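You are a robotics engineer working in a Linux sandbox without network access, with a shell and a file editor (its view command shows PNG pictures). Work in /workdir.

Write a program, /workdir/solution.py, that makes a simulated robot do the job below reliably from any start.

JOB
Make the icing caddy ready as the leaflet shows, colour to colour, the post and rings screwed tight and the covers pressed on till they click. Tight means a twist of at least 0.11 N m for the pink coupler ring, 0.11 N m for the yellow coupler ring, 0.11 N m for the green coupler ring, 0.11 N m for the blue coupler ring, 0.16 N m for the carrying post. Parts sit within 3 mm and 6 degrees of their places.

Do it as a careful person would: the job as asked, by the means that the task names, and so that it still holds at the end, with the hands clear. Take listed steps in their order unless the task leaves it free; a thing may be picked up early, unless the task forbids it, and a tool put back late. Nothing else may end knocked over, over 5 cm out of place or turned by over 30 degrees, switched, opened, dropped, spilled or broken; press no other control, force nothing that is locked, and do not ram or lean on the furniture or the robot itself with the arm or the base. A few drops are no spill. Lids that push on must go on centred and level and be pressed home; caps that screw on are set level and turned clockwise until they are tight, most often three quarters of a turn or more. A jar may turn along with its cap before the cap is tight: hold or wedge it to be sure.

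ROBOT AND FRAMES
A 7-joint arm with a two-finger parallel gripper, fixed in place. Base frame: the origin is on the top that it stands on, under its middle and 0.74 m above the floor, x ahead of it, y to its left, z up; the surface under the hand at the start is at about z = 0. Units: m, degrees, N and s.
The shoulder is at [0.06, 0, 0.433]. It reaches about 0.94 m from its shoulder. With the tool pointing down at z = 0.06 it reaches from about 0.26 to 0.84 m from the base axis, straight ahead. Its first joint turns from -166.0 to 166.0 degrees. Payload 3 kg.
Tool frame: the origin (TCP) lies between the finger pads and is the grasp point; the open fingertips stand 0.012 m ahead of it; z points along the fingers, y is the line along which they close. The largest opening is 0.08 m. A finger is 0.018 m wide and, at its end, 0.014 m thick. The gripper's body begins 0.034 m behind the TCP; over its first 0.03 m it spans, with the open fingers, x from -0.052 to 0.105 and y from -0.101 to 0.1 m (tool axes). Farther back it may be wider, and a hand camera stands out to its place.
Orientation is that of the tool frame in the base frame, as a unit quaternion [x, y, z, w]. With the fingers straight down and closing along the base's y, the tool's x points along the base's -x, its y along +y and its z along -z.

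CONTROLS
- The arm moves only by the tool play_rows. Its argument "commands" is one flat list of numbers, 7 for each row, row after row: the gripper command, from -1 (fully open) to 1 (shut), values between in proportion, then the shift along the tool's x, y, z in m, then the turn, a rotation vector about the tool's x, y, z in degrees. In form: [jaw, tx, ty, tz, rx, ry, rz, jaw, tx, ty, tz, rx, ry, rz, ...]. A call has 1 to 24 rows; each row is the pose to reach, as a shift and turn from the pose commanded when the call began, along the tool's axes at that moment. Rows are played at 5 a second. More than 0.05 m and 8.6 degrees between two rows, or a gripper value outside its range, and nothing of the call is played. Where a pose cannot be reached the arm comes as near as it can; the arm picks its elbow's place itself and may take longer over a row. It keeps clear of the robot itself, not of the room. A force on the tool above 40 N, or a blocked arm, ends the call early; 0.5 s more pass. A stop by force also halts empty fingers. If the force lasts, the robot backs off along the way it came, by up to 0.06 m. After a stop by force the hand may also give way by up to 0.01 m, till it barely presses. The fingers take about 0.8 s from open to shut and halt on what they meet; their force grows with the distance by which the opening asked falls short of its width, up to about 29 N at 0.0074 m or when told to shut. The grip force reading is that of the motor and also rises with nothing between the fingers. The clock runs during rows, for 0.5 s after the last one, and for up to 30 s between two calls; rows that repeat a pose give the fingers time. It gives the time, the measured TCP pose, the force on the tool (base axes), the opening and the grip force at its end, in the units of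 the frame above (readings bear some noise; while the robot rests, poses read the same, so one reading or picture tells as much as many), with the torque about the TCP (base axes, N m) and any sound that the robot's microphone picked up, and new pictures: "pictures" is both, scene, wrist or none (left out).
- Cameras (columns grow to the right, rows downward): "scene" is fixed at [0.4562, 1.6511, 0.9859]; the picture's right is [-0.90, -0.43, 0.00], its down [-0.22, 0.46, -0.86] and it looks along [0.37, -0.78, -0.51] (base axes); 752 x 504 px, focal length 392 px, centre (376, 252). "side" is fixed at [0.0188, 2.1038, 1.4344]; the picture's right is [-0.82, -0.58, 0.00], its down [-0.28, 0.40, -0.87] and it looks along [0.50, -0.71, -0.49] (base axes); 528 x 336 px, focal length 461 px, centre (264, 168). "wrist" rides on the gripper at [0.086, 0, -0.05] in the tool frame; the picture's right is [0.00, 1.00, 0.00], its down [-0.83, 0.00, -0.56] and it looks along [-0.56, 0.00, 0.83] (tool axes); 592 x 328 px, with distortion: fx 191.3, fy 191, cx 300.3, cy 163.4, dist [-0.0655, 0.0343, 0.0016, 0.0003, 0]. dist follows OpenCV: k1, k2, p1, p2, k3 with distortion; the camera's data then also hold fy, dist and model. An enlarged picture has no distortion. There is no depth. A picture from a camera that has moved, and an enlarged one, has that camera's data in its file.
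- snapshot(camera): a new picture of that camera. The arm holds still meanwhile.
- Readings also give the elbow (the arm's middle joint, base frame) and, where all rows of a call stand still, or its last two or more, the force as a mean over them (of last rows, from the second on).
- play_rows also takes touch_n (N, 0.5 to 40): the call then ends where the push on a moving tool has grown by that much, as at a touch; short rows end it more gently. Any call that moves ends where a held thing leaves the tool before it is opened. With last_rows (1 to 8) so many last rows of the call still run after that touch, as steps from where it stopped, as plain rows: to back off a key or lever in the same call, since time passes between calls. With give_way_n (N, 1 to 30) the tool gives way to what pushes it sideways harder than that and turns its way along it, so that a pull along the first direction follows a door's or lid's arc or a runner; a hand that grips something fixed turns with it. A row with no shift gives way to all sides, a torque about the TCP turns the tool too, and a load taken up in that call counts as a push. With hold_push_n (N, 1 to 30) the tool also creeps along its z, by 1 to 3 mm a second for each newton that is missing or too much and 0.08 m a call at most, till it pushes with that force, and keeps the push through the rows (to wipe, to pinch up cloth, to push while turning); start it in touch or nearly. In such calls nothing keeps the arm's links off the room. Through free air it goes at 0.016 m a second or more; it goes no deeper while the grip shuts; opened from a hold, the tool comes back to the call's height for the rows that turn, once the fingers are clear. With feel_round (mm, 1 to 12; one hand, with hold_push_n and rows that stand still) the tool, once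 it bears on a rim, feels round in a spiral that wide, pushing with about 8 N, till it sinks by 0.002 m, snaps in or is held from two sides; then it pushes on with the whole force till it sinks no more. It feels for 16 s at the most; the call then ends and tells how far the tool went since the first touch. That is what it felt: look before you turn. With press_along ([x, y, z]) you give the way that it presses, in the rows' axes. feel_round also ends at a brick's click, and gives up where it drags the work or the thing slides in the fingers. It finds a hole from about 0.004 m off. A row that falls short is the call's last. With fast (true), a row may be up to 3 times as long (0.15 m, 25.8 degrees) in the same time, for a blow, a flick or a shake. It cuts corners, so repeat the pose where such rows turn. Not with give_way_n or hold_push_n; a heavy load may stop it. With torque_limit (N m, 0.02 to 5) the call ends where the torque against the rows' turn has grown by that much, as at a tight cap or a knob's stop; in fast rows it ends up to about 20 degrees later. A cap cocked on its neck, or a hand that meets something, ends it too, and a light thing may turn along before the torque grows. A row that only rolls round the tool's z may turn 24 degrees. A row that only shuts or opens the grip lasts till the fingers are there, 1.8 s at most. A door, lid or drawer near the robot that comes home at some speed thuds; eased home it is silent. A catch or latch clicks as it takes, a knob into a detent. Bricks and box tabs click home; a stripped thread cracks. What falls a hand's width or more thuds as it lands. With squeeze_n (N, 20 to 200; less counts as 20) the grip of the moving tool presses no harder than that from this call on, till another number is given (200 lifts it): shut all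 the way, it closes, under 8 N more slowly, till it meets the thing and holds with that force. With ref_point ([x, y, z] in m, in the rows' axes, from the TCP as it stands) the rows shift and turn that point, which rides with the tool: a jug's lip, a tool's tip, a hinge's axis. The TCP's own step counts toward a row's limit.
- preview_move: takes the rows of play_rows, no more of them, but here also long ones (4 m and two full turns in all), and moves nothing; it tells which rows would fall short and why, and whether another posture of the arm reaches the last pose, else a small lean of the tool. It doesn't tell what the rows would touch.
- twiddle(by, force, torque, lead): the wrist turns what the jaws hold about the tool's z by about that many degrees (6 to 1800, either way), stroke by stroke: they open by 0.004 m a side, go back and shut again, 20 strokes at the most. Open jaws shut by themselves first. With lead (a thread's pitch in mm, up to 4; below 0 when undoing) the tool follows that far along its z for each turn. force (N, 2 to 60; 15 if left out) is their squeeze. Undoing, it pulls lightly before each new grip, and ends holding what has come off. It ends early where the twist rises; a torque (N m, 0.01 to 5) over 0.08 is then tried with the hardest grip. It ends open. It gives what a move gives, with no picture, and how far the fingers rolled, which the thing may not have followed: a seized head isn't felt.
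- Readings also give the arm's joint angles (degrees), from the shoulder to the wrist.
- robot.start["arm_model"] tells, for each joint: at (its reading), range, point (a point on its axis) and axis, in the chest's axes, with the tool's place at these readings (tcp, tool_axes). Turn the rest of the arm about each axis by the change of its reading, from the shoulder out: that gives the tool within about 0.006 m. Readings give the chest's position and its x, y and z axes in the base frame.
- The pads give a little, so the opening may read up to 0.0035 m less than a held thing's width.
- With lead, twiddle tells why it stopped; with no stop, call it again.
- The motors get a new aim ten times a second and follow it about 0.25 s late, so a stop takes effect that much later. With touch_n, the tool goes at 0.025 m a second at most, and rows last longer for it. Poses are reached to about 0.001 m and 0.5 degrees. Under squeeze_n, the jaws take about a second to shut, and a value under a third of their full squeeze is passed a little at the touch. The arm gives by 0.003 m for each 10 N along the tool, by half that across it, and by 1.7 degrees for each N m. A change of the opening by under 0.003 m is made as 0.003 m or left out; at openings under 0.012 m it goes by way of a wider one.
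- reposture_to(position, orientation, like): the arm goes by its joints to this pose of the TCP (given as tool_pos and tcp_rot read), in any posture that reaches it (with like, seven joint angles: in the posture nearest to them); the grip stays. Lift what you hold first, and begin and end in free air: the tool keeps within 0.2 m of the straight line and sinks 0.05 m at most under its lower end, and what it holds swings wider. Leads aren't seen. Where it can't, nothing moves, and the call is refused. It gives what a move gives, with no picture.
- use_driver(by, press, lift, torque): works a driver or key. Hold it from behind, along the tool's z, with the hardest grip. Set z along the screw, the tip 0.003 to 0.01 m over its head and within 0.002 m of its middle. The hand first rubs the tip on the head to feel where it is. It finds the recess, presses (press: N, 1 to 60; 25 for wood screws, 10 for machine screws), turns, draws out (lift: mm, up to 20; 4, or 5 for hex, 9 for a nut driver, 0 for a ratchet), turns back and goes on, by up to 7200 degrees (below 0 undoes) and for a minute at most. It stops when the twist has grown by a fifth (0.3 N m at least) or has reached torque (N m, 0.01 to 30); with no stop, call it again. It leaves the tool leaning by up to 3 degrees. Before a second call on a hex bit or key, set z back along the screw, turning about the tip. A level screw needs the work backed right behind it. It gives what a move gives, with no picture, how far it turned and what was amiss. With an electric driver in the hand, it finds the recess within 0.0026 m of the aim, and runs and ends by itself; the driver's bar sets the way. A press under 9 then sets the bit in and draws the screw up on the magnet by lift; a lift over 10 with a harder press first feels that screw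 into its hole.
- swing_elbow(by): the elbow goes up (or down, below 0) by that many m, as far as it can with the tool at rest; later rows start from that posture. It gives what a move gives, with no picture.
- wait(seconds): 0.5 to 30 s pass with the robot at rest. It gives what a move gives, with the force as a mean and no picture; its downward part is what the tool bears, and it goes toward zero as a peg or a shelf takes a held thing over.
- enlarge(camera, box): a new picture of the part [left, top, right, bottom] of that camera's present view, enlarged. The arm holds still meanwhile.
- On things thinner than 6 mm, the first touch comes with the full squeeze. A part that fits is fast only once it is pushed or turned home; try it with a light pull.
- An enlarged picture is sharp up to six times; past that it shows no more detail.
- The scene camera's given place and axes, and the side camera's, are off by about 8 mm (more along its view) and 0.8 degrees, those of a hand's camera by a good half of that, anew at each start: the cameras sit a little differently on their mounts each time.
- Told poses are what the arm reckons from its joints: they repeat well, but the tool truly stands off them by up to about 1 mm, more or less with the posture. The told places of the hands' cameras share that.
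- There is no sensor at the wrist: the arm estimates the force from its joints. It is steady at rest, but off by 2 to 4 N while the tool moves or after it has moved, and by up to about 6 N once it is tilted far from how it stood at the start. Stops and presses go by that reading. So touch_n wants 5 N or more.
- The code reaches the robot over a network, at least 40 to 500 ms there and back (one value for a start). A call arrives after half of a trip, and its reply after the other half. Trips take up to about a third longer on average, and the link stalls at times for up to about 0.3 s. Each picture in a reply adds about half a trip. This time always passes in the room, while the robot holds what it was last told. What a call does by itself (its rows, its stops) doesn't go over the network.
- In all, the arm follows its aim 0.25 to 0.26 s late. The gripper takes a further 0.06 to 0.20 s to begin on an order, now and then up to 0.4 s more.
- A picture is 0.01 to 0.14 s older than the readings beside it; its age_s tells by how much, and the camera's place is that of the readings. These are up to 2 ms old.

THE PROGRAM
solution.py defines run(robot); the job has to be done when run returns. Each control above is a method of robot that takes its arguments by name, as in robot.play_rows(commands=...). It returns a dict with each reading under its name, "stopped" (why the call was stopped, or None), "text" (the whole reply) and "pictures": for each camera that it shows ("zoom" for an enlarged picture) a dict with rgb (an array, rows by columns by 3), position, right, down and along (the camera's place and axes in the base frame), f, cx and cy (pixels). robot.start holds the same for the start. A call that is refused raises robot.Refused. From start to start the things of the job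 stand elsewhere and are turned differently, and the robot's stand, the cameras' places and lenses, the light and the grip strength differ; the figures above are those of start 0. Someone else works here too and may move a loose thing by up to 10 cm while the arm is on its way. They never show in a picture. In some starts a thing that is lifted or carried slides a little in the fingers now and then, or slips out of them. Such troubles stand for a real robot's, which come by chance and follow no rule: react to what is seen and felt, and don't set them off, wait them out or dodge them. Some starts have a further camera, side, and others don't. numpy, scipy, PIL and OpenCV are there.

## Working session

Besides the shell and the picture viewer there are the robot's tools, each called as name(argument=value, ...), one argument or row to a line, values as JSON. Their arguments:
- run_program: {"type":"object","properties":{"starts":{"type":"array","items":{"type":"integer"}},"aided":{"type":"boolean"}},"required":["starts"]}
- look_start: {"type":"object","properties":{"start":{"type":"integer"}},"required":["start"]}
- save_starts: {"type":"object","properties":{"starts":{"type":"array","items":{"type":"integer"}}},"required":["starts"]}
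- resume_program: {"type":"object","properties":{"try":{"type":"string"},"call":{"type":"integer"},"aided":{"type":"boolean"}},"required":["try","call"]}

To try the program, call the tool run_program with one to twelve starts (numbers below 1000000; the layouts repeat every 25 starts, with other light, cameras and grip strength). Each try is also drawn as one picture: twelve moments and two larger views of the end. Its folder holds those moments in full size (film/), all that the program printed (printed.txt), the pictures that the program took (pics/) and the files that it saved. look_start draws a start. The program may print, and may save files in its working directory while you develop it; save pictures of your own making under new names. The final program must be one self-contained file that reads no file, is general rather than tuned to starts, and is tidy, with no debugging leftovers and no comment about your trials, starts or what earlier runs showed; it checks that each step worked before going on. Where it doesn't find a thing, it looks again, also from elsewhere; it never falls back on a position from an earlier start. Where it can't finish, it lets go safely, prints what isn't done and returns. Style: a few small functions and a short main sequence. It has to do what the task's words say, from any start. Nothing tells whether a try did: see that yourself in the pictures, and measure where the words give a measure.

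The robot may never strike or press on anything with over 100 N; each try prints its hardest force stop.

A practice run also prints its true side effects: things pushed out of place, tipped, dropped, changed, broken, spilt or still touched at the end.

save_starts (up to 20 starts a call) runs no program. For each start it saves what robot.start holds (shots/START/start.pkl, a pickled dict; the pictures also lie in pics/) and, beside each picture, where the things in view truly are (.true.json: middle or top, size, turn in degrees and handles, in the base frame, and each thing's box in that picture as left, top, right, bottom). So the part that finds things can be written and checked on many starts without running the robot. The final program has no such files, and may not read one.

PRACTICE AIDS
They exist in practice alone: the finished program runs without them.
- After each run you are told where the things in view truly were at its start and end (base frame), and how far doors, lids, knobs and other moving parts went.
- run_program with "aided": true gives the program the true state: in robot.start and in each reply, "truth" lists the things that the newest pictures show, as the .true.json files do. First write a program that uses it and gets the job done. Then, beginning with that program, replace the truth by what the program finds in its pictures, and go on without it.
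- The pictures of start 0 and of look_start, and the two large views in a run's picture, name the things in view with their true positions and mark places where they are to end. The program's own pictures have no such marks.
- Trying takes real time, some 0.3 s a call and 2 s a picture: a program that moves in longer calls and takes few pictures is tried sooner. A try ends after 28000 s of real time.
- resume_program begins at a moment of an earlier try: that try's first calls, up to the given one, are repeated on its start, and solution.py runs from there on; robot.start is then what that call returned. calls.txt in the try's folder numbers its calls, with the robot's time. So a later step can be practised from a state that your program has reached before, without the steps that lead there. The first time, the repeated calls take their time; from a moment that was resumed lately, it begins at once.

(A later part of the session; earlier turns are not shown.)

```bash
cd /workdir && cat src/d_view.py src/e_world.py src/f_plan.py
```

```text
# ---------------------------------------------------------------- pictures

# From and to which hue a colour goes, counted from the board's, and its least saturation.
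HUES = {"pink": (270, 333, 0.15), "yellow": (3.2, 30, 0.18), "green": (40, 130, 0.2), "blue": (140, 220, 0.08)}


def disc(radius):
    return cv2.getStructuringElement(cv2.MORPH_ELLIPSE, (2 * radius + 1,) * 2)


def camera_pose(picture):
    axes = np.stack([picture["right"], picture["down"], picture["along"]], 1)
    return pose(picture["position"], Rotation.from_matrix(axes).as_matrix())


class Mount:
    """Where the wrist camera sits on the tool, as told and as corrected from pictures."""

    def __init__(self, picture, tool):
        self.told, self.correction = inverse(tool) @ camera_pose(picture), np.eye(4)
        self.lens = {name: picture[name] for name in ("f", "cx", "cy", "dist")}
        self.size = np.array(picture["rgb"].shape[1::-1])

    def box(self, target, zoom):
        """The part of the camera's picture to enlarge round a point given in the tool frame."""
        x, y, z = carry(inverse(self.told @ self.correction), target)
        lens, square = self.lens, (x * x + y * y) / (z * z)
        scale = lens["f"] / z * (1 + lens["dist"][0] * square + lens["dist"][1] * square ** 2)
        half = self.size / 2 / zoom
        centre = np.clip([lens["cx"] + scale * x, lens["cy"] + scale * y], half, self.size - half)
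        return np.clip([*(centre - half), *(centre + half)], 0, [*self.size, *self.size]).round(1).tolist()


class View:
    """An enlarged wrist picture with its camera."""

    def __init__(self, picture, mount, width):
        self.mount, self.told, self.width = mount, camera_pose(picture), width
        self.focal, self.centre = picture["f"], np.array([picture["cx"], picture["cy"]]) - 0.5
        self.rgb = cv2.GaussianBlur(np.asarray(picture["rgb"], np.float32), (0, 0), 0.7)
        self.size, self.tool = mount.size, self.told @ inverse(mount.told)
        self.fingers = self.cover([carry(self.tool, cloud) for cloud in finger_clouds(width, 0.05)], 2 * MM)

    @property
    def camera(self):
        return self.told @ self.mount.correction

    @property
    def eye(self):
        return self.camera[:3, 3]

    def project(self, points):
        local = carry(inverse(self.camera), points)
        return self.centre + self.focal * local[..., :2] / np.maximum(local[..., 2:], 0.01)

    def on_level(self, pixels, z):
        """Where the rays through pixels meet the level z."""
        slopes = (np.asarray(pixels) - self.centre) / self.focal
        rays = np.append(slopes, np.ones_like(slopes[..., :1]), -1) @ self.camera[:3, :3].T
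        return self.eye + rays * (z - self.eye[2]) / np.minimum(rays[..., 2:], -0.02)

    def pixels_per_metre(self, point):
        return self.focal / max((point - self.eye) @ self.camera[:3, 2], 0.01)

    def cover(self, clouds, margin=0.0):
        """The mask of the pixels that the hulls of some clouds of points cover."""
        mask = np.zeros(self.rgb.shape[:2], np.uint8)
        for cloud in clouds:
            hull = cv2.convexHull(np.clip(self.project(cloud), -2e4, 2e4).round().astype(np.int32))
            cv2.fillConvexPoly(mask, hull, 1)
            if margin:
                cv2.polylines(mask, [hull], True, 1, 1 + int(2 * margin * self.pixels_per_metre(cloud.mean(0))))
        return mask > 0

    def covered_by(self, parts, behind=None):
        """The mask of the pixels that parts cover, or only what of them stands in front of a point."""
        clouds = [carry(part.frame, cloud) for part in parts for cloud in part.shape.hulls]
        return self.cover([cloud for cloud in clouds if behind is None
                           or norm(cloud.mean(0) - self.eye) < norm(behind - self.eye)], MM)

    def shows(self, pixels, hidden=None, border=3):
        """Which pixels lie in the picture and are not covered."""
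        column, row = np.moveaxis(np.clip(pixels, 0, self.size - 1).astype(int), -1, 0)
        covered = self.fingers if hidden is None else self.fingers | hidden
        return ((pixels > border) & (pixels < self.size - 1 - border)).all(-1) & ~covered[row, column]

    def sample(self, pixels, image=None):
        maps = np.asarray(pixels, np.float32)
        return cv2.remap(self.rgb if image is None else image, maps, None, cv2.INTER_LINEAR,
                         borderMode=cv2.BORDER_REPLICATE)

    def edges(self, shape, frame, hidden=None):
        """The shape's edge points in sight: in space, in the picture, and their normals there."""
        points, tangents = shape.seen_edges(carry(inverse(frame), self.eye))
        pixels = self.project(carry(frame, points))
        along = self.project(carry(frame, points + 0.1 * MM * tangents)) - pixels
        shown = self.shows(pixels, hidden)
        return carry(frame, points)[shown], pixels[shown], unit(along[shown, ::-1] * [1, -1])

    def nearest_edges(self, pixels, normals, spread):
        """How far along each normal the picture has an edge, and how well that one matches."""
        offsets = np.arange(-2 * np.ceil(spread) - 2, 2 * np.ceil(spread) + 2.1, 0.5)
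        across = pixels[:, None] + offsets[:, None] * normals[:, None]
        along = normals[:, None, ::-1] * [1, -1]
        lines = [np.sqrt(self.sample(across + k * along) + 20) for k in (-2.4, -1.2, 0, 1.2, 2.4)]
        profile = sum(lines) / len(lines)
        rise = norm(profile[:, 4:] - profile[:, :-4])
        before, at, after = rise[:, :-2], rise[:, 1:-1], rise[:, 2:]
        places = offsets[3:-3] + 0.25 * np.clip((before - after) / np.minimum(before - 2 * at + after, -1e-6), -1, 1)
        match = (at >= before) * (at > after) * at ** 2 / (at ** 2 + 0.45 ** 2) * np.exp(-0.5 * (places / spread) ** 2)
        best = np.arange(len(pixels)), match.argmax(1)
        return places[best], match[best]

    def hsv(self):
        return cv2.cvtColor(self.rgb, cv2.COLOR_RGB2HSV)

    def coloured(self, colour, board_hue):
        """The mask of the pixels of a colour. Hues count from the board's, which takes out the cast."""
        low, high, least = HUES[colour]
        hue = (self.hsv[..., 0] - board_hue) % 360
        return ((hue > low) & (hue < high) & (self.hsv[..., 1] > least) & (self.hsv[..., 2] > 20)).astype(np.float32)

    def gradients(self):
        """The structure tensor's parts xx, xy and yy, over all colour channels."""
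        down, right = np.gradient(np.sqrt(self.rgb + 20), axis=(0, 1))
        return [(first * second).sum(2) for first, second in ((right, right), (right, down), (down, down))]

    def corners(self, blur):
        """How strongly the picture changes in all directions near each pixel."""
        xx, xy, yy = [cv2.GaussianBlur(part, (0, 0), blur) for part in self.gradients]
        return np.sqrt(np.maximum(0, (xx + yy) / 2 - np.hypot((xx - yy) / 2, xy)))

    def edge_maps(self, tolerance):
        """For each of 12 directions, how strong an edge across it runs near each pixel."""
        xx, xy, yy = [cv2.GaussianBlur(part, (0, 0), 0.8) for part in self.gradients]
        square = np.hypot(xx - yy, 2 * xy)
        strength, direction = square / (square + 0.25 ** 2), np.degrees(np.arctan2(2 * xy, xx - yy)) / 2
        maps = [strength * (np.abs(wrap(direction - angle, 180)) < 20) for angle in range(0, 180, 15)]
        return np.array([cv2.GaussianBlur(cv2.dilate(one, disc(int(tolerance))), (0, 0), tolerance / 2) for one in maps])


def edge_equations(view, shape, frame, spread, hidden):
    """Normal equations for a small change of a shape's pose and of the camera's mount."""
    points, pixels, normals = view.edges(shape, frame, hidden)
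    if not len(points):
        return np.zeros((12, 12)), np.zeros(12), np.zeros(0)
    middle = carry(frame, shape.middle)
    spread = max(spread * view.pixels_per_metre(middle), 1.0)
    offsets, match = view.nearest_edges(pixels, normals, spread)
    local = carry(inverse(view.camera), points)
    slant = -np.einsum("nk,nk->n", normals, local[:, :2]) / local[:, 2]
    rate = np.column_stack([normals, slant]) * view.focal / local[:, 2:]
    in_base = rate @ view.camera[:3, :3].T
    rows = np.hstack([in_base, np.radians(np.cross(points - middle, in_base)),
                      -rate, -np.radians(np.cross(local, rate))])
    weighted = rows.T * match / (2 * spread) ** 2
    return weighted @ rows, weighted @ offsets, match


def nudged(frame, change, about):
    """A pose shifted by change[:3] and turned by the rotation vector change[3:] about a point."""
    return pose(about + change[:3]) @ turn(unit(change[3:]), norm(change[3:])) @ pose(-about) @ frame


Fit = collections.namedtuple("Fit", "frame quality evidence")
RESTING = (0.02, 0.02, 0.05 * MM, 0.05, 0.05, 30)
FREE = (0.02, 0.02, 0.02, 30, 30, 30)
FINE = (2.5 * MM, 1.6 * MM, 1 * MM, 0.6 * MM, 0.4 * MM, 0.3 * MM, 0.25 * MM)


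def fit(views, shape, guess, leeway=RESTING, spreads=FINE, hidden=None, axes=np.eye(3), mount_leeway=None):
    """The pose near a guess at which a shape's edges lie on those of the pictures, and how well they do.

    The leeway tells how far the guess may be off, in shifts along and turns about the given axes.
    With a mount_leeway the camera's mount is corrected at the same time.
    """
    frame, mount, count = guess, views[0].mount, 6 if mount_leeway is None else 12
    hidden, both = hidden or [None] * len(views), np.kron(np.eye(2), axes)
    prior = np.zeros((12, 12))
    prior[:6, :6] = both @ np.diag(np.power(leeway, -2.0)) @ both.T
    prior[6:, 6:] = np.diag(np.power(mount_leeway or FREE, -2.0))
    for spread in np.repeat(spreads, 2):
        squares, sides, matches = zip(*[edge_equations(view, shape, frame, spread, mask)
                                        for view, mask in zip(views, hidden)])
        middle = carry(frame, shape.middle)
        drift = np.concatenate([middle - carry(guess, shape.middle), turn_between(guess, frame),
                                mount.correction[:3, 3], turn_between(np.eye(4), mount.correction)])
        change = np.linalg.solve((sum(squares) + prior)[:count, :count], (sum(sides) - prior @ drift)[:count])
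        frame = nudged(frame, change[:6], middle)
        if mount_leeway:
            mount.correction = mount.correction @ nudged(np.eye(4), change[6:], np.zeros(3))
    matches = np.concatenate(matches)
    return Fit(frame, matches.sum() / max(len(matches), 25), (matches - 0.4).sum())


def top_view(view, frame, x_range, y_range, step):
    """The picture as seen from straight above a frame's plane, and where it shows anything."""
    x, y = np.meshgrid(np.arange(*x_range, step), np.arange(*y_range, step))
    pixels = view.project(carry(frame, np.stack([x, y, 0 * x], -1)))
    return view.sample(pixels), view.shows(pixels)


def caddy_template(angle, step):
    """Brightness and extent of the caddy with a strip of board round it, seen from above."""
    size = int(0.4 / step)
    brightness, extent = np.zeros((2, size, size), np.float32)
    strip = rectangle(np.add(CADDY_X, (-0.012, 0.012)), np.add(CADDY_Y, (-0.012, 0.012)))
    layers = [(extent, strip, 1), (brightness, strip, 0.8), (brightness, rectangle(CADDY_X, CADDY_Y), 0.35)]
    layers += [(brightness, rim, 0.2) for rim in POCKET_RIMS] + [(brightness, label, 0.9) for label in LABELS]
    for image, corners, value in layers:
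        pixels = carry(turn(Z, angle), corners)[:, :2] / step + size // 2
        cv2.fillConvexPoly(image, (pixels * 16).astype(np.int32), value, shift=4)
    return cv2.GaussianBlur(brightness, (0, 0), 1), extent


def spot_caddy(view):
    """The caddy's pose in a wide picture, and how well its edges match there."""
    step, level = 4 * MM, pose([*view.eye[:2], CADDY_TOP])
    image, shown = top_view(view, level, (-0.7, 0.7), (-0.7, 0.7), step)
    brightness = cv2.GaussianBlur(np.where(shown, image.max(2), image.mean()), (0, 0), 1)
    finds = []
    for angle in range(0, 360, 3):
        template, extent = caddy_template(angle, step)
        likeness = cv2.matchTemplate(brightness, template, cv2.TM_CCOEFF_NORMED, mask=extent)
        _, best, _, corner = cv2.minMaxLoc(np.where(np.abs(likeness) < 1, likeness, 0))
        middle = (np.array(corner) + len(template) // 2) * step - 0.7
        finds.append((best, level @ pose([*middle, 0]) @ turn(Z, angle)))
    finds.sort(key=lambda find: -find[0])
    fits = [fit([view], CADDY, guess, spreads=(5 * MM, 3 * MM, 2 * MM, MM)) for _, guess in finds[:6]]
    return max(fits, key=lambda result: result.quality)


# ---------------------------------------------------------------- the table and what is on it

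# The board's frame lies under the caddy's, on the table. Pegs are given as x, y, radius and top.
BOARD_X, BOARD_Y, BOARD_TOP = (-0.42, 0.42), (-0.187, 0.111), 0.014
PEGS = [(x, -0.124, 0.007, 0.018) for x in (-0.14, -0.085, -0.03, 0.025)] + [(-0.28, -0.135, 0.004, 0.03)]
STUD = (0, 0, 0.004, CADDY_TOP + 0.014)
LEAFLET_HALF, LEAFLET_DEPTH, LEAFLET_TOP = 0.21, 0.149, 0.257
LEAFLET_CORNERS = np.array([(-LEAFLET_HALF, 0, 0), (LEAFLET_HALF, 0, 0), (LEAFLET_HALF, LEAFLET_DEPTH, LEAFLET_TOP),
                            (-LEAFLET_HALF, LEAFLET_DEPTH, LEAFLET_TOP)])
SEARCH_X, SEARCH_Y, TILE = (-0.68, 0.66), (-0.22, 0.34), 0.04
MAP_CORNER, MAP_SIZE = np.array([-0.9, -0.4]), np.array([1700, 1000])


# For each kind of part: how high its foot ends above the caddy's top, how far above that it first
# meets what it goes on, and how far above that it rests before it is screwed or pressed home.
Seat = collections.namedtuple("Seat", "height entry rest")
SEATS = {"post": Seat(0, 16 * MM, 5 * MM), "bottle": Seat(-22 * MM, 22 * MM, 0), "tip": Seat(69.5 * MM, 9.5 * MM, 0),
         "ring": Seat(57.3 * MM, 47 * MM, 5 * MM), "cover": Seat(74.6 * MM, 30 * MM, 0.9 * MM)}
PLACES = {kind: ("middle",) if kind == "post" else COLOURS for kind in SEATS}


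class Part:
    """A part of the kit. It has a place once it is on the caddy, and is done once it is fast there."""

    def __init__(self, kind, colour, frame):
        self.kind, self.colour, self.frame, self.shape = kind, colour, frame, SHAPES[kind]
        self.place, self.done, self.doubtful = None, False, kind in ("ring", "cover")

    def __str__(self):
        return f"{self.colour} {self.kind}" if self.colour else self.kind

    @property
    def middle(self):
        return carry(self.frame, self.shape.middle)


class Relief:
    """The height of whatever stands on each square millimetre of the table."""

    def __init__(self, board, heights):
        self.board, self.heights, self.widened = board, heights, {0: heights}

    @staticmethod
    def bare(board, leaflet):
        """The relief of the board, the caddy and the leaflet's stand."""
        x, y = np.meshgrid(*[corner + np.arange(size) * MM for corner, size in zip(MAP_CORNER, MAP_SIZE)])
        local = carry(inverse(leaflet) @ board, np.stack([x, y, 0 * x], -1))
        heights = (np.abs(local[..., 0]) < LEAFLET_HALF) * LEAFLET_TOP * np.maximum(
            0, 1 - np.abs(local[..., 1] / LEAFLET_DEPTH - 1))
        for (left, right), (front, back), top in ((BOARD_X, BOARD_Y, BOARD_TOP), (CADDY_X, CADDY_Y, CADDY_TOP)):
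            heights[(x > left) & (x < right) & (y > front) & (y < back)] = top
        for peg_x, peg_y, radius, top in PEGS + [STUD]:
            heights[np.hypot(x - peg_x, y - peg_y) < radius] = top
        return Relief(board, heights.astype(np.float32))

    def cells(self, points):
        local = (points[..., :2] - self.board[:2, 3]) @ self.board[:2, :2]
        cells = np.clip((local - MAP_CORNER) / MM + 0.5, 0, MAP_SIZE - 1).astype(np.int32)
        return cells[..., 1], cells[..., 0]

    def with_parts(self, parts):
        heights = self.heights.copy()
        for part in parts:
            points = carry(part.frame, part.shape.skin)
            np.maximum.at(heights, self.cells(points), points[:, 2].astype(np.float32))
        return Relief(self.board, heights)

    def top(self, points, margin=0):
        """The greatest height within so many mm of each point."""
        if margin not in self.widened:
            reached = max(done for done in self.widened if done < margin)
            heights = self.widened[reached]
            for step in np.diff([*range(reached, margin, 4), margin]):
                heights = cv2.dilate(heights, disc(step))
            self.widened[margin] = heights
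        return self.widened[margin][self.cells(points)]

    def room(self, frames, cloud, margins, beneath):
        """The widest of some sideways margins, in mm, that a cloud of points keeps in each frame."""
        room, left = np.zeros(len(frames)), np.arange(len(frames))
        points = carry(frames.astype(np.float32), cloud.astype(np.float32))
        for margin in margins:
            clear = (points[..., 2] - self.top(points, margin) > beneath).all(1)
            left, points = left[clear], points[clear]
            room[left] = margin
        return room


class World:
    """What is known of the table: the board, the caddy, the leaflet and the parts."""

    def __init__(self, caddy, leaflet, hue, pockets):
        self.caddy, self.leaflet, self.hue, self.pockets = caddy, leaflet, hue, pockets
        self.board = pose(caddy[:3, 3] * [1, 1, 0]) @ turn(Z, heading(caddy[:3, 0]))
        self.floor = Relief.bare(self.board, leaflet)
        self.parts, self.blanks = [], []

    def home(self, kind, place):
        """Where a kind of part ends at a place: on the stud, in a pocket or on the bottle there."""
        home = self.caddy @ pose([self.pockets.get(place, 0), 0, SEATS[kind].height])
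        if kind != "bottle" and (bottle := self.placed("bottle", place)):
            home[:2, 3] = bottle.frame[:2, 3]
        return home

    def placed(self, kind, place):
        return next((part for part in self.parts if (part.kind, part.place) == (kind, place)), None)

    def loose(self):
        return [part for part in self.parts if not part.place]

    def forget(self, part):
        """Strikes off a part that is not where it was thought to be."""
        self.parts.remove(part)
        self.blanks.append(part)

    def relief(self, without=(), filled=False):
        """The relief without some parts, and maybe with the caddy as it will be when it is filled."""
        coming = [Part(kind, None, self.home(kind, place)) for kind in ("post", "bottle", "cover")
                  for place in PLACES[kind] if filled]
        return self.floor.with_parts([part for part in self.parts if part not in without] + coming)

    def fixtures(self, whole_caddy):
        """Clouds whose hulls cover the things that could be mistaken for parts."""
        caddy = np.vstack([rectangle(CADDY_X, CADDY_Y, z) for z in (BOARD_TOP, CADDY_TOP)])
        stand = carry(self.leaflet, np.vstack([LEAFLET_CORNERS, LEAFLET_CORNERS[:2] + 2 * LEAFLET_DEPTH * Y]))
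        pegs = [np.vstack([around(np.arange(0, 360, 30), radius, z) for z in (BOARD_TOP, top)]) + [x, y, 0]
                for x, y, radius, top in PEGS]
        return [stand] + [carry(self.board, cloud) for cloud in pegs + [caddy] * whole_caddy]

    def tiles(self):
        """The middles of the tiles in which to search, on the floor."""
        centres = carry(self.board, grid(np.arange(*SEARCH_X, TILE), np.arange(*SEARCH_Y, TILE), [0]))
        return centres + Z * self.floor.top(centres).clip(0, CADDY_TOP)[:, None]


# ---------------------------------------------------------------- choosing grips and ways

GAP = 6 * MM
HAND_CLOUD = np.vstack(box_points(HAND, 10 * MM))
HAND_CORNERS = np.vstack(box_points(HAND, 1))
SIGHT_LINE = np.linspace((0.08, 0, -0.055), (0.04, 0, -0.03), 8)

# Where each kind of part may be held: from and to along its axis, its width there (mm) and a cost.
BANDS = {
    "post": [(101, 121, 32, 0), (40, 75, 12, 3)],
    "bottle": [(78, 91, 25, 0), (35, 64, 44, 0.5), (6, 24, 44, 2.5)],
    "tip": [(1.2, 14, 20.2, 0), (18, 30, 16, 4)],
    "ring": [(0, 17.4, 35, 0)],
    "cover": [(0, 33, 28, 0)],
}


def distance_to(boxes, points):
    """How near the nearest of some points comes to boxes, for each row of points."""
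    gaps = [norm(np.maximum(np.abs(carry(inverse(pose(np.multiply(middle, MM)) @ turn(Y, angle)), points))
                            - np.multiply(half, MM), 0)) for middle, half, angle in boxes]
    return np.min(gaps, axis=(0, 2), initial=1)


class Grip:
    """A way to hold a part: the tool's pose in the part's frame, with the pads across its axis."""

    def __init__(self, frame, width, tilt, cost):
        self.frame, self.inverse, self.width, self.tilt, self.cost = frame, inverse(frame), width, tilt, cost


def band_grips(shape, low, high, width, cost):
    """For each tilt and depth of the fingers, the grip that bears best on a band, and some higher up."""
    line, skin = Z * spaced(low, high, MM)[:, None], shape.skin[::max(1, len(shape.skin) // 500)]
    wider = shape.skin[shape.skin[:, 1] > width / 2 + 0.6 * MM] - Y * width / 2
    wider, heights = wider[::1 + len(wider) // 500], np.arange(low - 9 * MM, high + 15 * MM, 1.5 * MM)
    for tilt, back in grid(np.arange(-172.5, 181, 7.5), (0, 3 * MM, 6 * MM, 9 * MM)):
        frames = pose(Z * heights[:, None]) @ hand_down(0, tilt) @ pose(-Z * (3 * MM + back))
        on_pad = (np.abs(carry(inverse(frames), line) - Z * 3 * MM) < 8.5 * MM).all(2)
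        bearing = on_pad.sum(1) * MM - 0.05 * np.abs(heights - (low + high) / 2)
        bearing *= distance_to(HAND, carry(inverse(frames), skin)) > 6 * MM
        bearing *= distance_to(FINGER, carry(inverse(frames), wider)) > 1.4 * MM
        higher = (2, 4, 6) if not back and low < 0.01 and abs(tilt) < 55 else ()
        for index in bearing.argmax() + np.array([0, *higher]):
            if index < len(heights) and bearing[index] > 5 * MM and (tilt or not back):
                yield Grip(frames[index], width, tilt, cost + 0.015 / bearing[index] + back / 0.01 + 0.7 * (tilt != 0))


@functools.cache
def grips_of(kind):
    grips = [grip for *sizes, cost in BANDS[kind] for grip in band_grips(SHAPES[kind], *np.multiply(sizes, MM), cost)]
    if kind == "post":
        grips = [grip for grip in grips if grip.width > 0.02 or 67 < abs(grip.tilt) < 113]
    if kind == "bottle":
        grips += [Grip(turn(Z, spin) @ grip.frame, grip.width, grip.tilt, grip.cost)
                  for grip in grips if grip.width < 2 * Bottle.HALF for spin in range(15, 90, 15)]
    return grips


@functools.cache
def end_grips_of(kind):
    """Grips on the two ends of a short part that lies."""
    shape = SHAPES[kind]
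    return [Grip(pose(shape.middle) @ turn(Z, spin) @ turn(Y, 90) @ turn(Z, 90) @ turn(Y, tilt) @ pose(-Z * 3 * MM),
                 shape.length, 90, 2) for spin in (0, 180) for tilt in (-20, 0, 20) if kind in ("ring", "cover")]


def hand_costs(kinematics, relief, hands, opening):
    """How awkward each pose of the open hand is (infinite where it cannot be), and its joint angles."""
    costs, joints = np.full(len(hands), np.inf), np.zeros((len(hands), 7))
    left = np.flatnonzero((lean(hands) > 115) & (relief.room(hands, HAND_CORNERS, (5,), 4 * MM) > 0))
    fingers = relief.room(hands[left], np.vstack(finger_clouds(opening, 3 * MM)), (2, 3, 4), 0.6 * MM)
    left, fingers = left[fingers > 0], fingers[fingers > 0]
    body = relief.room(hands[left], HAND_CLOUD, (5, 9, 15), 4 * MM)
    left, tightness = left[body > 0], (8 / fingers - 2)[body > 0] + 15 / body[body > 0] - 1
    if len(left):
        joints[left], reached = kinematics.solve(hands[left])
        links = kinematics.link_points(joints[left])
        reached &= (links[..., 2] - relief.top(links, 45) > LINK_RADIUS).all(1)
        strain = (np.maximum(0, 25 - kinematics.slack(joints[left])) / 12) ** 2
        blind = relief.room(hands[left], SIGHT_LINE, (9,), 0) == 0
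        costs[left] = np.where(reached, tightness + strain + 1.5 * blind + ((180 - lean(hands[left])) / 45) ** 2, np.inf)
    return costs, joints


def best_hands(kinematics, relief, frames, grips, extra=0, gap=GAP):
    """For each grip, the best of a part's frames to hold it in: cost, tool pose and joint angles."""
    best = {}
    for width in {grip.width for grip in grips}:
        alike = [grip for grip in grips if grip.width == width]
        hands = frames @ np.array([grip.frame for grip in alike])[:, None]
        costs, joints = hand_costs(kinematics, relief, hands.reshape(-1, 4, 4), width + 2 * gap)
        costs, joints = costs.reshape(len(alike), -1) + extra, joints.reshape(len(alike), -1, 7)
        for row, (grip, column) in enumerate(zip(alike, costs.argmin(1))):
            if np.isfinite(costs[row, column]):
                best[grip] = costs[row, column], hands[row, column], joints[row, column]
    return best
```

```bash
cd /workdir && cat src/g_find.py src/h_cell.py
```

```text
# ---------------------------------------------------------------- finding things

# How each kind of part may rest: the lean of its axis, and the step in which its heading is tried.
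ATTITUDES = {
    "post": [(0, 360), (88.3, 6)],
    "bottle": [(0, 15), (90, 12)],
    "tip": [(0, 360), (107, 15)],
    "ring": [(0, 360), (180, 360), (90, 18), (38, 30), (142, 30)],
    "cover": [(0, 360), (180, 360), (90, 18)],
}
LEVELS = (0, BOARD_TOP, CADDY_TOP)
LEAFLET = Shape(outline(LEAFLET_CORNERS, 10 * MM))


def grounded(shape, frame, level):
    """The frame moved up or down till the shape touches a level."""
    return shifted(frame, Z * (level - carry(frame, shape.skin)[:, 2].min()))


@functools.cache
def resting_poses(kind):
    """The ways in which a part may rest on the level 0 with its middle over the origin."""
    shape, frames = SHAPES[kind], []
    for tilt, step in ATTITUDES[kind]:
        headings = np.arange(0, 90 if kind == "bottle" and not tilt else 360, step)
        frames += [*turn(Z, headings) @ grounded(shape, turn(Y, tilt) @ pose(-shape.middle), 0)]
    return np.array(frames)


def read_labels(view, caddy, hue):
    """For each colour, where along the caddy the pocket with its label is."""
    labels = [view.project(carry(caddy, (label + label.mean(0)) / 2))[None] for label in LABELS]
    shares = {colour: [view.sample(label, view.coloured(colour, hue)).mean() for label in labels] for colour in COLOURS}
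    order = max(itertools.permutations(COLOURS), key=lambda row: sum(shares[one][k] for k, one in enumerate(row)))
    return dict(zip(order, POCKETS))


def spot_leaflet(views, board):
    """The pose of the leaflet's lower edge: it is white just inside its outline and not outside."""
    options = grid(spaced(-0.16, 0.16, 0.01), spaced(0.1, 0.26, 0.01), spaced(-12, 12, 2))
    frames = board @ pose(options * [1, 1, 0]) @ turn(Z, options[:, 2])
    rim, likeness = LEAFLET.edges[::2, :3], 0
    outward = 0.01 * unit(rim - LEAFLET_CORNERS.mean(0))
    for view in views:
        white = cv2.GaussianBlur((view.hsv[..., 1] < 0.33) * view.hsv[..., 2], (0, 0), 1.5)
        inner, outer = [view.project(carry(frames, rim + side * outward)) for side in (-1, 1)]
        likeness += ((view.sample(inner, white) - view.sample(outer, white)) * view.shows(outer)).sum(1)
    return fit(views, LEAFLET, frames[likeness.argmax()], spreads=(6 * MM, 4 * MM, 2 * MM, MM))


class Finder:
    """Looks for loose parts in some pictures, leaving out what is covered by things known already."""

    def __init__(self, views, world, hidden):
        self.views, self.world, self.hidden = views, world, hidden
        self.maps, self.masks = {}, {}

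    def leave_out(self, part):
        for view, hidden in zip(self.views, self.hidden):
            hidden |= view.covered_by([part])

    def mask(self, index, colour, scale):
        """Where a picture has a part's colour, or the glints of steel."""
        if (index, colour) not in self.masks:
            view = self.views[index]
            mask = view.coloured(colour, self.world.hue) if colour else view.corners(4 * MM * scale) > 0.09
            self.masks[index, colour] = (mask * ~self.hidden[index]).astype(np.float32)
        return self.masks[index, colour]

    def best_view(self, point):
        """The index of the picture that shows a point most squarely, or None."""
        ring = point + around(np.arange(0, 360, 30), 0.02)
        merits = [view.shows(view.project(ring), hidden).mean() + 0.5 * unit(view.eye - point)[2]
                  - 2 * (not view.shows(view.project(point))) for view, hidden in zip(self.views, self.hidden)]
        return int(np.argmax(merits)) if max(merits) > 0.5 else None

    def guesses(self, kind, colour, centre):
        """The likeliest resting poses with their middles in one tile: likeness, pose and the eye."""
        shape, index = SHAPES[kind], self.best_view(centre + Z * 0.02)
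        if index is None:
            return []
        view, offsets = self.views[index], grid(*[spaced(-TILE / 2, TILE / 2, 2.5 * MM)] * 2, [0])
        scale = view.pixels_per_metre(centre)
        mask, found = self.mask(index, colour, scale), []
        if view.sample(view.project(centre + offsets + Z * shape.radius)[None], mask).mean() < 0.04:
            return []
        if index not in self.maps:
            self.maps[index] = view.edge_maps(1.5 * MM * scale + 0.5)
        for frame in shifted(resting_poses(kind), centre):
            points, tangents = shape.seen_edges(carry(inverse(frame), view.eye))
            points, tangents = [some[::1 + len(some) // 70] for some in (points, tangents)]
            middle, pixels = carry(frame, shape.middle), view.project(carry(frame, points))
            bins = np.round(heading(view.project(carry(frame, points + MM * tangents)) - pixels) / 15 + 6) % 12
            shifts = view.project(middle + offsets)[:, None] - view.project(middle)
            column, row = np.moveaxis(np.clip(pixels + shifts, 0, view.size - 1).round().astype(int), -1, 0)
            likeness = (self.maps[index][bins.astype(int), row, column] * ~self.hidden[index][row, column]).mean(1)
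            if colour:
                likeness *= view.sample(view.project(carry(frame, shape.paint)) + shifts, mask).mean(1) ** 0.5
            found.append((likeness.max(), shifted(frame, offsets[likeness.argmax()]), view.eye))
        return sorted(found, key=lambda guess: -guess[0])[:4]

    def judge(self, kind, colour, guess, leeway=RESTING, spreads=FINE[:5]):
        """Fits a guess in the pictures that show it; a wrong colour counts against it."""
        shape, middle = SHAPES[kind], carry(guess, SHAPES[kind].middle)
        indices = [index for index, view in enumerate(self.views) if view.shows(view.project(middle), border=12)]
        if not indices:
            return Fit(guess, 0, 0)
        views, hidden = zip(*[(self.views[index], self.hidden[index]) for index in indices])
        frame, quality, evidence = fit(views, shape, guess, leeway, spreads, hidden)
        shares = [view.sample(view.project(carry(frame, shape.paint))[None], self.mask(index, colour, 0)).mean()
                  for index, view in zip(indices, views) if colour]
        share = min(1, max(shares, default=1) / 0.7)
        return Fit(frame, quality * share, evidence * share)

    def near(self, part, guesses):
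        """The best fit of a part at or near some guesses: it may have rolled a little."""
        fits = []
        for offsets in ([np.zeros(3)], around(np.arange(0, 360, 60), 5 * MM), around(np.arange(0, 360, 40), 11 * MM)):
            fits += [self.judge(part.kind, part.colour, shifted(guess, offset), spreads=FINE)
                     for guess in guesses for offset in offsets]
            found = max(fits, key=lambda one: one.evidence)
            if found.quality > 0.62:
                break
        return found

    def on_levels(self, kind, frame, eye):
        """The poses along the eye's line of sight in which a guess rests on a level that is there."""
        shape = SHAPES[kind]
        middle = carry(frame, shape.middle)
        for level in LEVELS:
            rise = grounded(shape, frame, level)[2, 3] - frame[2, 3]
            shift = (eye - middle) * rise / (eye - middle)[2]
            floor = self.world.floor.top(middle + shift + around(np.arange(0, 360, 45), shape.radius))
            if np.abs(floor - level).min() < MM:
                yield shifted(frame, shift)

    def search(self, kind, colour, centres, count=1):
        """The best fits of a kind of part in some tiles, each in a place of its own."""
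        guesses = [guess for centre in centres for guess in self.guesses(kind, colour, centre)]
        guesses.sort(key=lambda guess: -guess[0])
        middles, fits = np.zeros((0, 3)), []
        for likeness, frame, eye in guesses:
            middle = carry(frame, SHAPES[kind].middle)
            if (norm(middles - middle) < 0.02).sum() < 4 and len(middles) < 4 * count + 6:
                middles = np.vstack([middles, middle])
                fits += [self.judge(kind, colour, guess) for guess in self.on_levels(kind, frame, eye)]
        chosen = []
        for one in sorted(fits, key=lambda one: -one.evidence):
            apart = [norm(carry(one.frame, SHAPES[kind].middle) - carry(other.frame, SHAPES[kind].middle)) > 0.02
                     for other in chosen]
            if all(apart):
                chosen.append(one)
        return chosen[:count]


# ---------------------------------------------------------------- going about and looking

WANTED = ([("bottle", colour) for colour in COLOURS] + [("post", None)]
          + [(kind, colour) for kind in ("ring", "cover") for colour in COLOURS] + [("tip", None)] * 4)
TOOL_CLOUD = np.vstack(box_points(HAND, 20 * MM) + finger_clouds(0.08, 0.02) + finger_clouds(0, 0.02))
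ALL_ROUND = np.arange(0, 360, 15)


def even_rows(poses):
    """Poses along a dense way, about as far apart as rows may be."""
    steps = np.maximum(norm(np.diff(poses[:, :3, 3], axis=0)) / 0.03, norm(turn_between(poses[:-1], poses[1:])) / 5.5)
    kept = np.flatnonzero(np.diff(np.floor(np.append(0, np.cumsum(steps)))))
    stops = poses[np.unique([0, *kept + 1, len(poses) - 1])]
    return [row for first, last in zip(stops, stops[1:]) for row in line_of_poses(first, last, 0.043)]


class Cell:
    """The robot at its table: it finds its bearings, travels without touching and looks at things."""

    def __init__(self, robot):
        self.robot, self.arm = robot, Arm(robot)
        self.mount = Mount(robot.start["pictures"]["wrist"], self.arm.tool)
        self.world = self.held = self.grip = None

    def heights_needed(self, way, poses):
        """How high the tool has to be at each pose of a way to pass over everything."""
        if self.world is None:
            return np.full(len(poses), 0.4)
        relief, cloud = self.world.relief([self.held]), TOOL_CLOUD
        if self.held:
            cloud = np.vstack([cloud, carry(self.grip, self.held.shape.skin[::20])])
        points, links = carry(poses, cloud), self.arm.kinematics.link_points(way)
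        tops = np.maximum(relief.top(points, 15) + 0.025, 0 if self.held else 0.13)
        lacks = np.hstack([tops - points[..., 2], relief.top(links, 45) + LINK_RADIUS + 0.02 - links[..., 2]])
        return poses[:, 2, 3] + lacks.max(1)

    def travel(self, goal, joints):
        """Rises, crosses over as the joints would take it, and comes straight down to a pose."""
        arm = self.arm
        way = np.linspace(arm.joints, joints, 3 + int(np.abs(joints - arm.joints).max()))
        poses, shares = arm.kinematics.chain(way)[0], np.linspace(0, 1, len(way))[:, None]
        poses[:, :3, 3] += (1 - shares) * (arm.tool - poses[0])[:3, 3] + shares * (goal - poses[-1])[:3, 3]
        heights = np.maximum(poses[:, 2, 3], ndimage.maximum_filter1d(self.heights_needed(way, poses), 15))
        poses[:, 2, 3] = np.minimum(np.maximum.accumulate(heights), np.maximum.accumulate(heights[::-1])[::-1])
        rise, descent = [[*line_of_poses(first, last, 0.04), last, last] * bool(abs(first - last)[2, 3] > 2 * MM)
                         for first, last in ((arm.tool, poses[0]), (poses[-1], goal))]
        arm.play([*rise, *even_rows(poses), poses[-1], poses[-1], *descent])
        arm.check_free()
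        if norm((arm.tool - goal)[:2, 3]) > 0.01 or norm(turn_between(arm.tool, goal)) > 5:
            arm.swing(shifted(poses[-1], Z * max(0, 0.32 - poses[-1, 2, 3])), joints)
        if arm.off(goal) > 3 * MM:
            arm.reach(goal)

    def picture(self, target, size):
        """An enlarged picture that takes in so large a thing at a point."""
        local = carry(inverse(self.arm.tool), target)
        zoom = np.clip(1.7 * norm(local - self.mount.told[:3, 3]) / size, 1, 5)
        reply = self.robot.enlarge(camera="wrist", box=self.mount.box(local, zoom))
        return View(reply["pictures"]["zoom"], self.mount, self.arm.width)

    def look(self, target, directions, distance, size, rolls=ALL_ROUND, across=X):
        """A picture of a point from the first of some directions that suits the arm, or None."""
        options = grid(range(len(directions)), rolls, (12, 22, 32))
        back = unit(np.array(directions, float))[options[:, 0].astype(int)]
        right = unit(np.cross(across, back))
        eyes = pose(target + distance * back, np.stack([np.cross(right, -back), right, -back], -1))
        hands = eyes @ turn(Z, options[:, 1]) @ turn(Y, options[:, 2]) @ pose(-self.mount.told[:3, 3])
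        relief = self.world.relief() if self.world else Relief(np.eye(4), np.zeros(MAP_SIZE[::-1], np.float32))
        costs, joints = hand_costs(self.arm.kinematics, relief, hands, 0.08)
        costs += options[:, 0] + np.abs(joints - self.arm.joints).sum(1) / 150 + np.abs(options[:, 2] - 22) / 30
        if not np.isfinite(costs.min()):
            return None
        self.travel(hands[costs.argmin()], joints[costs.argmin()])
        return self.picture(target, size)

    def look_down(self, target, distance=0.42, size=0.28, **how):
        """A picture from above, or from nearer the robot where the arm cannot get there."""
        inward = -unit(target * [1, 1, 0])
        return self.look(target, [Z + slant * inward for slant in (0, 0.15, 0.3, 0.5, 0.8)], distance, size, **how)

    def find_bearings(self):
        """Finds the caddy and the leaflet, and corrects the camera's mount on the way."""
        ahead, views = heading(self.arm.tool[:3, 3]), []
        for bearing in ahead + np.array([0, -45, 45, -90, 90]):
            target = around(bearing, 0.55)
            wide = self.look_down(target, 0.6, 1.1, rolls=(-20, 0, 20), across=-unit(target))
            caddy, quality, _ = spot_caddy(wide)
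            if quality > 0.6:
                break
        else:
            raise Trouble("the caddy was not found")
        for roll, x, y in ((270, 0, 0), (270, 0, -0.5), (270, 0, 0.35), (180, -0.4, -0.1), (90, 0, -0.4), (0, 0.4, -0.1)):
            views.append(self.look(caddy[:3, 3], [caddy[:3, :3] @ (x, y, 1)], 0.4, 0.28,
                                   rolls=roll + np.arange(-30, 31, 15), across=caddy[:3, 0]))
        views = [view for view in views if view]
        caddy = fit(views, CADDY, caddy, (0.02, 0.02, 0.005, 0.05, 0.05, 10), (8 * MM, 6 * MM, 4 * MM) + FINE,
                    mount_leeway=(0.005,) * 3 + (0.5,) * 3).frame
        board = shifted(caddy, -Z * caddy[2, 3])
        wood = views[0].project(carry(board, grid(spaced(-0.2, 0.2, 0.01), (-0.1, -0.08, 0.07), [BOARD_TOP])))
        hue = np.median(views[0].sample(wood[None], views[0].hsv)[..., 0])
        self.world = World(caddy, spot_leaflet([wide] + views, board).frame, hue, read_labels(views[0], caddy, hue))

    def missing(self):
        return list((collections.Counter(WANTED)
                     - collections.Counter((part.kind, part.colour) for part in self.world.parts)).elements())

    def take_stock(self, views, on_caddy=False):
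        """Brings the list of loose parts up to date from pictures taken from above."""
        world, views = self.world, [view for view in views if view]
        finder = Finder(views, world, [view.cover(world.fixtures(not on_caddy), 2 * MM) for view in views])
        for part in sorted(world.parts, key=lambda part: not part.place):
            if not part.place and any(view.shows(view.project(part.middle), border=40) for view in views):
                found = finder.near(part, [part.frame])
                if found.quality > 0.45:
                    part.frame = found.frame
                elif found.evidence < -3:
                    world.parts.remove(part)
                    continue
            finder.leave_out(part)
        for (kind, colour), count in collections.Counter(self.missing()).items():
            for found in finder.search(kind, colour, world.tiles(), count):
                part = Part(kind, colour, found.frame)
                doubted = any(other.kind == kind and norm(other.middle - part.middle) < 0.01 for other in world.blanks)
                dbg("found", part, found.quality, found.evidence, part.middle, lean(part.frame), doubted)  #D
                if found.quality > (0.55 if doubted else 0.35):
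                    world.parts.append(part)
                    finder.leave_out(part)

    def survey(self, side=1, on_caddy=False):
        """Looks over the whole table in a zigzag."""
        board, xs = self.world.board, np.arange(0.47, -0.55, -0.11)
        targets = carry(board, [(x, 0.01 + side * 0.05 * (-1) ** index, BOARD_TOP) for index, x in enumerate(xs)])
        self.take_stock([self.look_down(target, rolls=(0, 180), across=board[:3, 0]) for target in targets], on_caddy)

    def look_round(self, point, on_caddy=False):
        """Looks over the table round a point, from both sides."""
        board, point = self.world.board, np.append(point[:2], BOARD_TOP)
        self.take_stock([self.look_down(point + board[:3, :3] @ (x, y, 0), rolls=(0, 180), across=board[:3, 0])
                         for x, y in ((0, 0.06), (0.03, -0.07), (-0.05, 0))], on_caddy)
```

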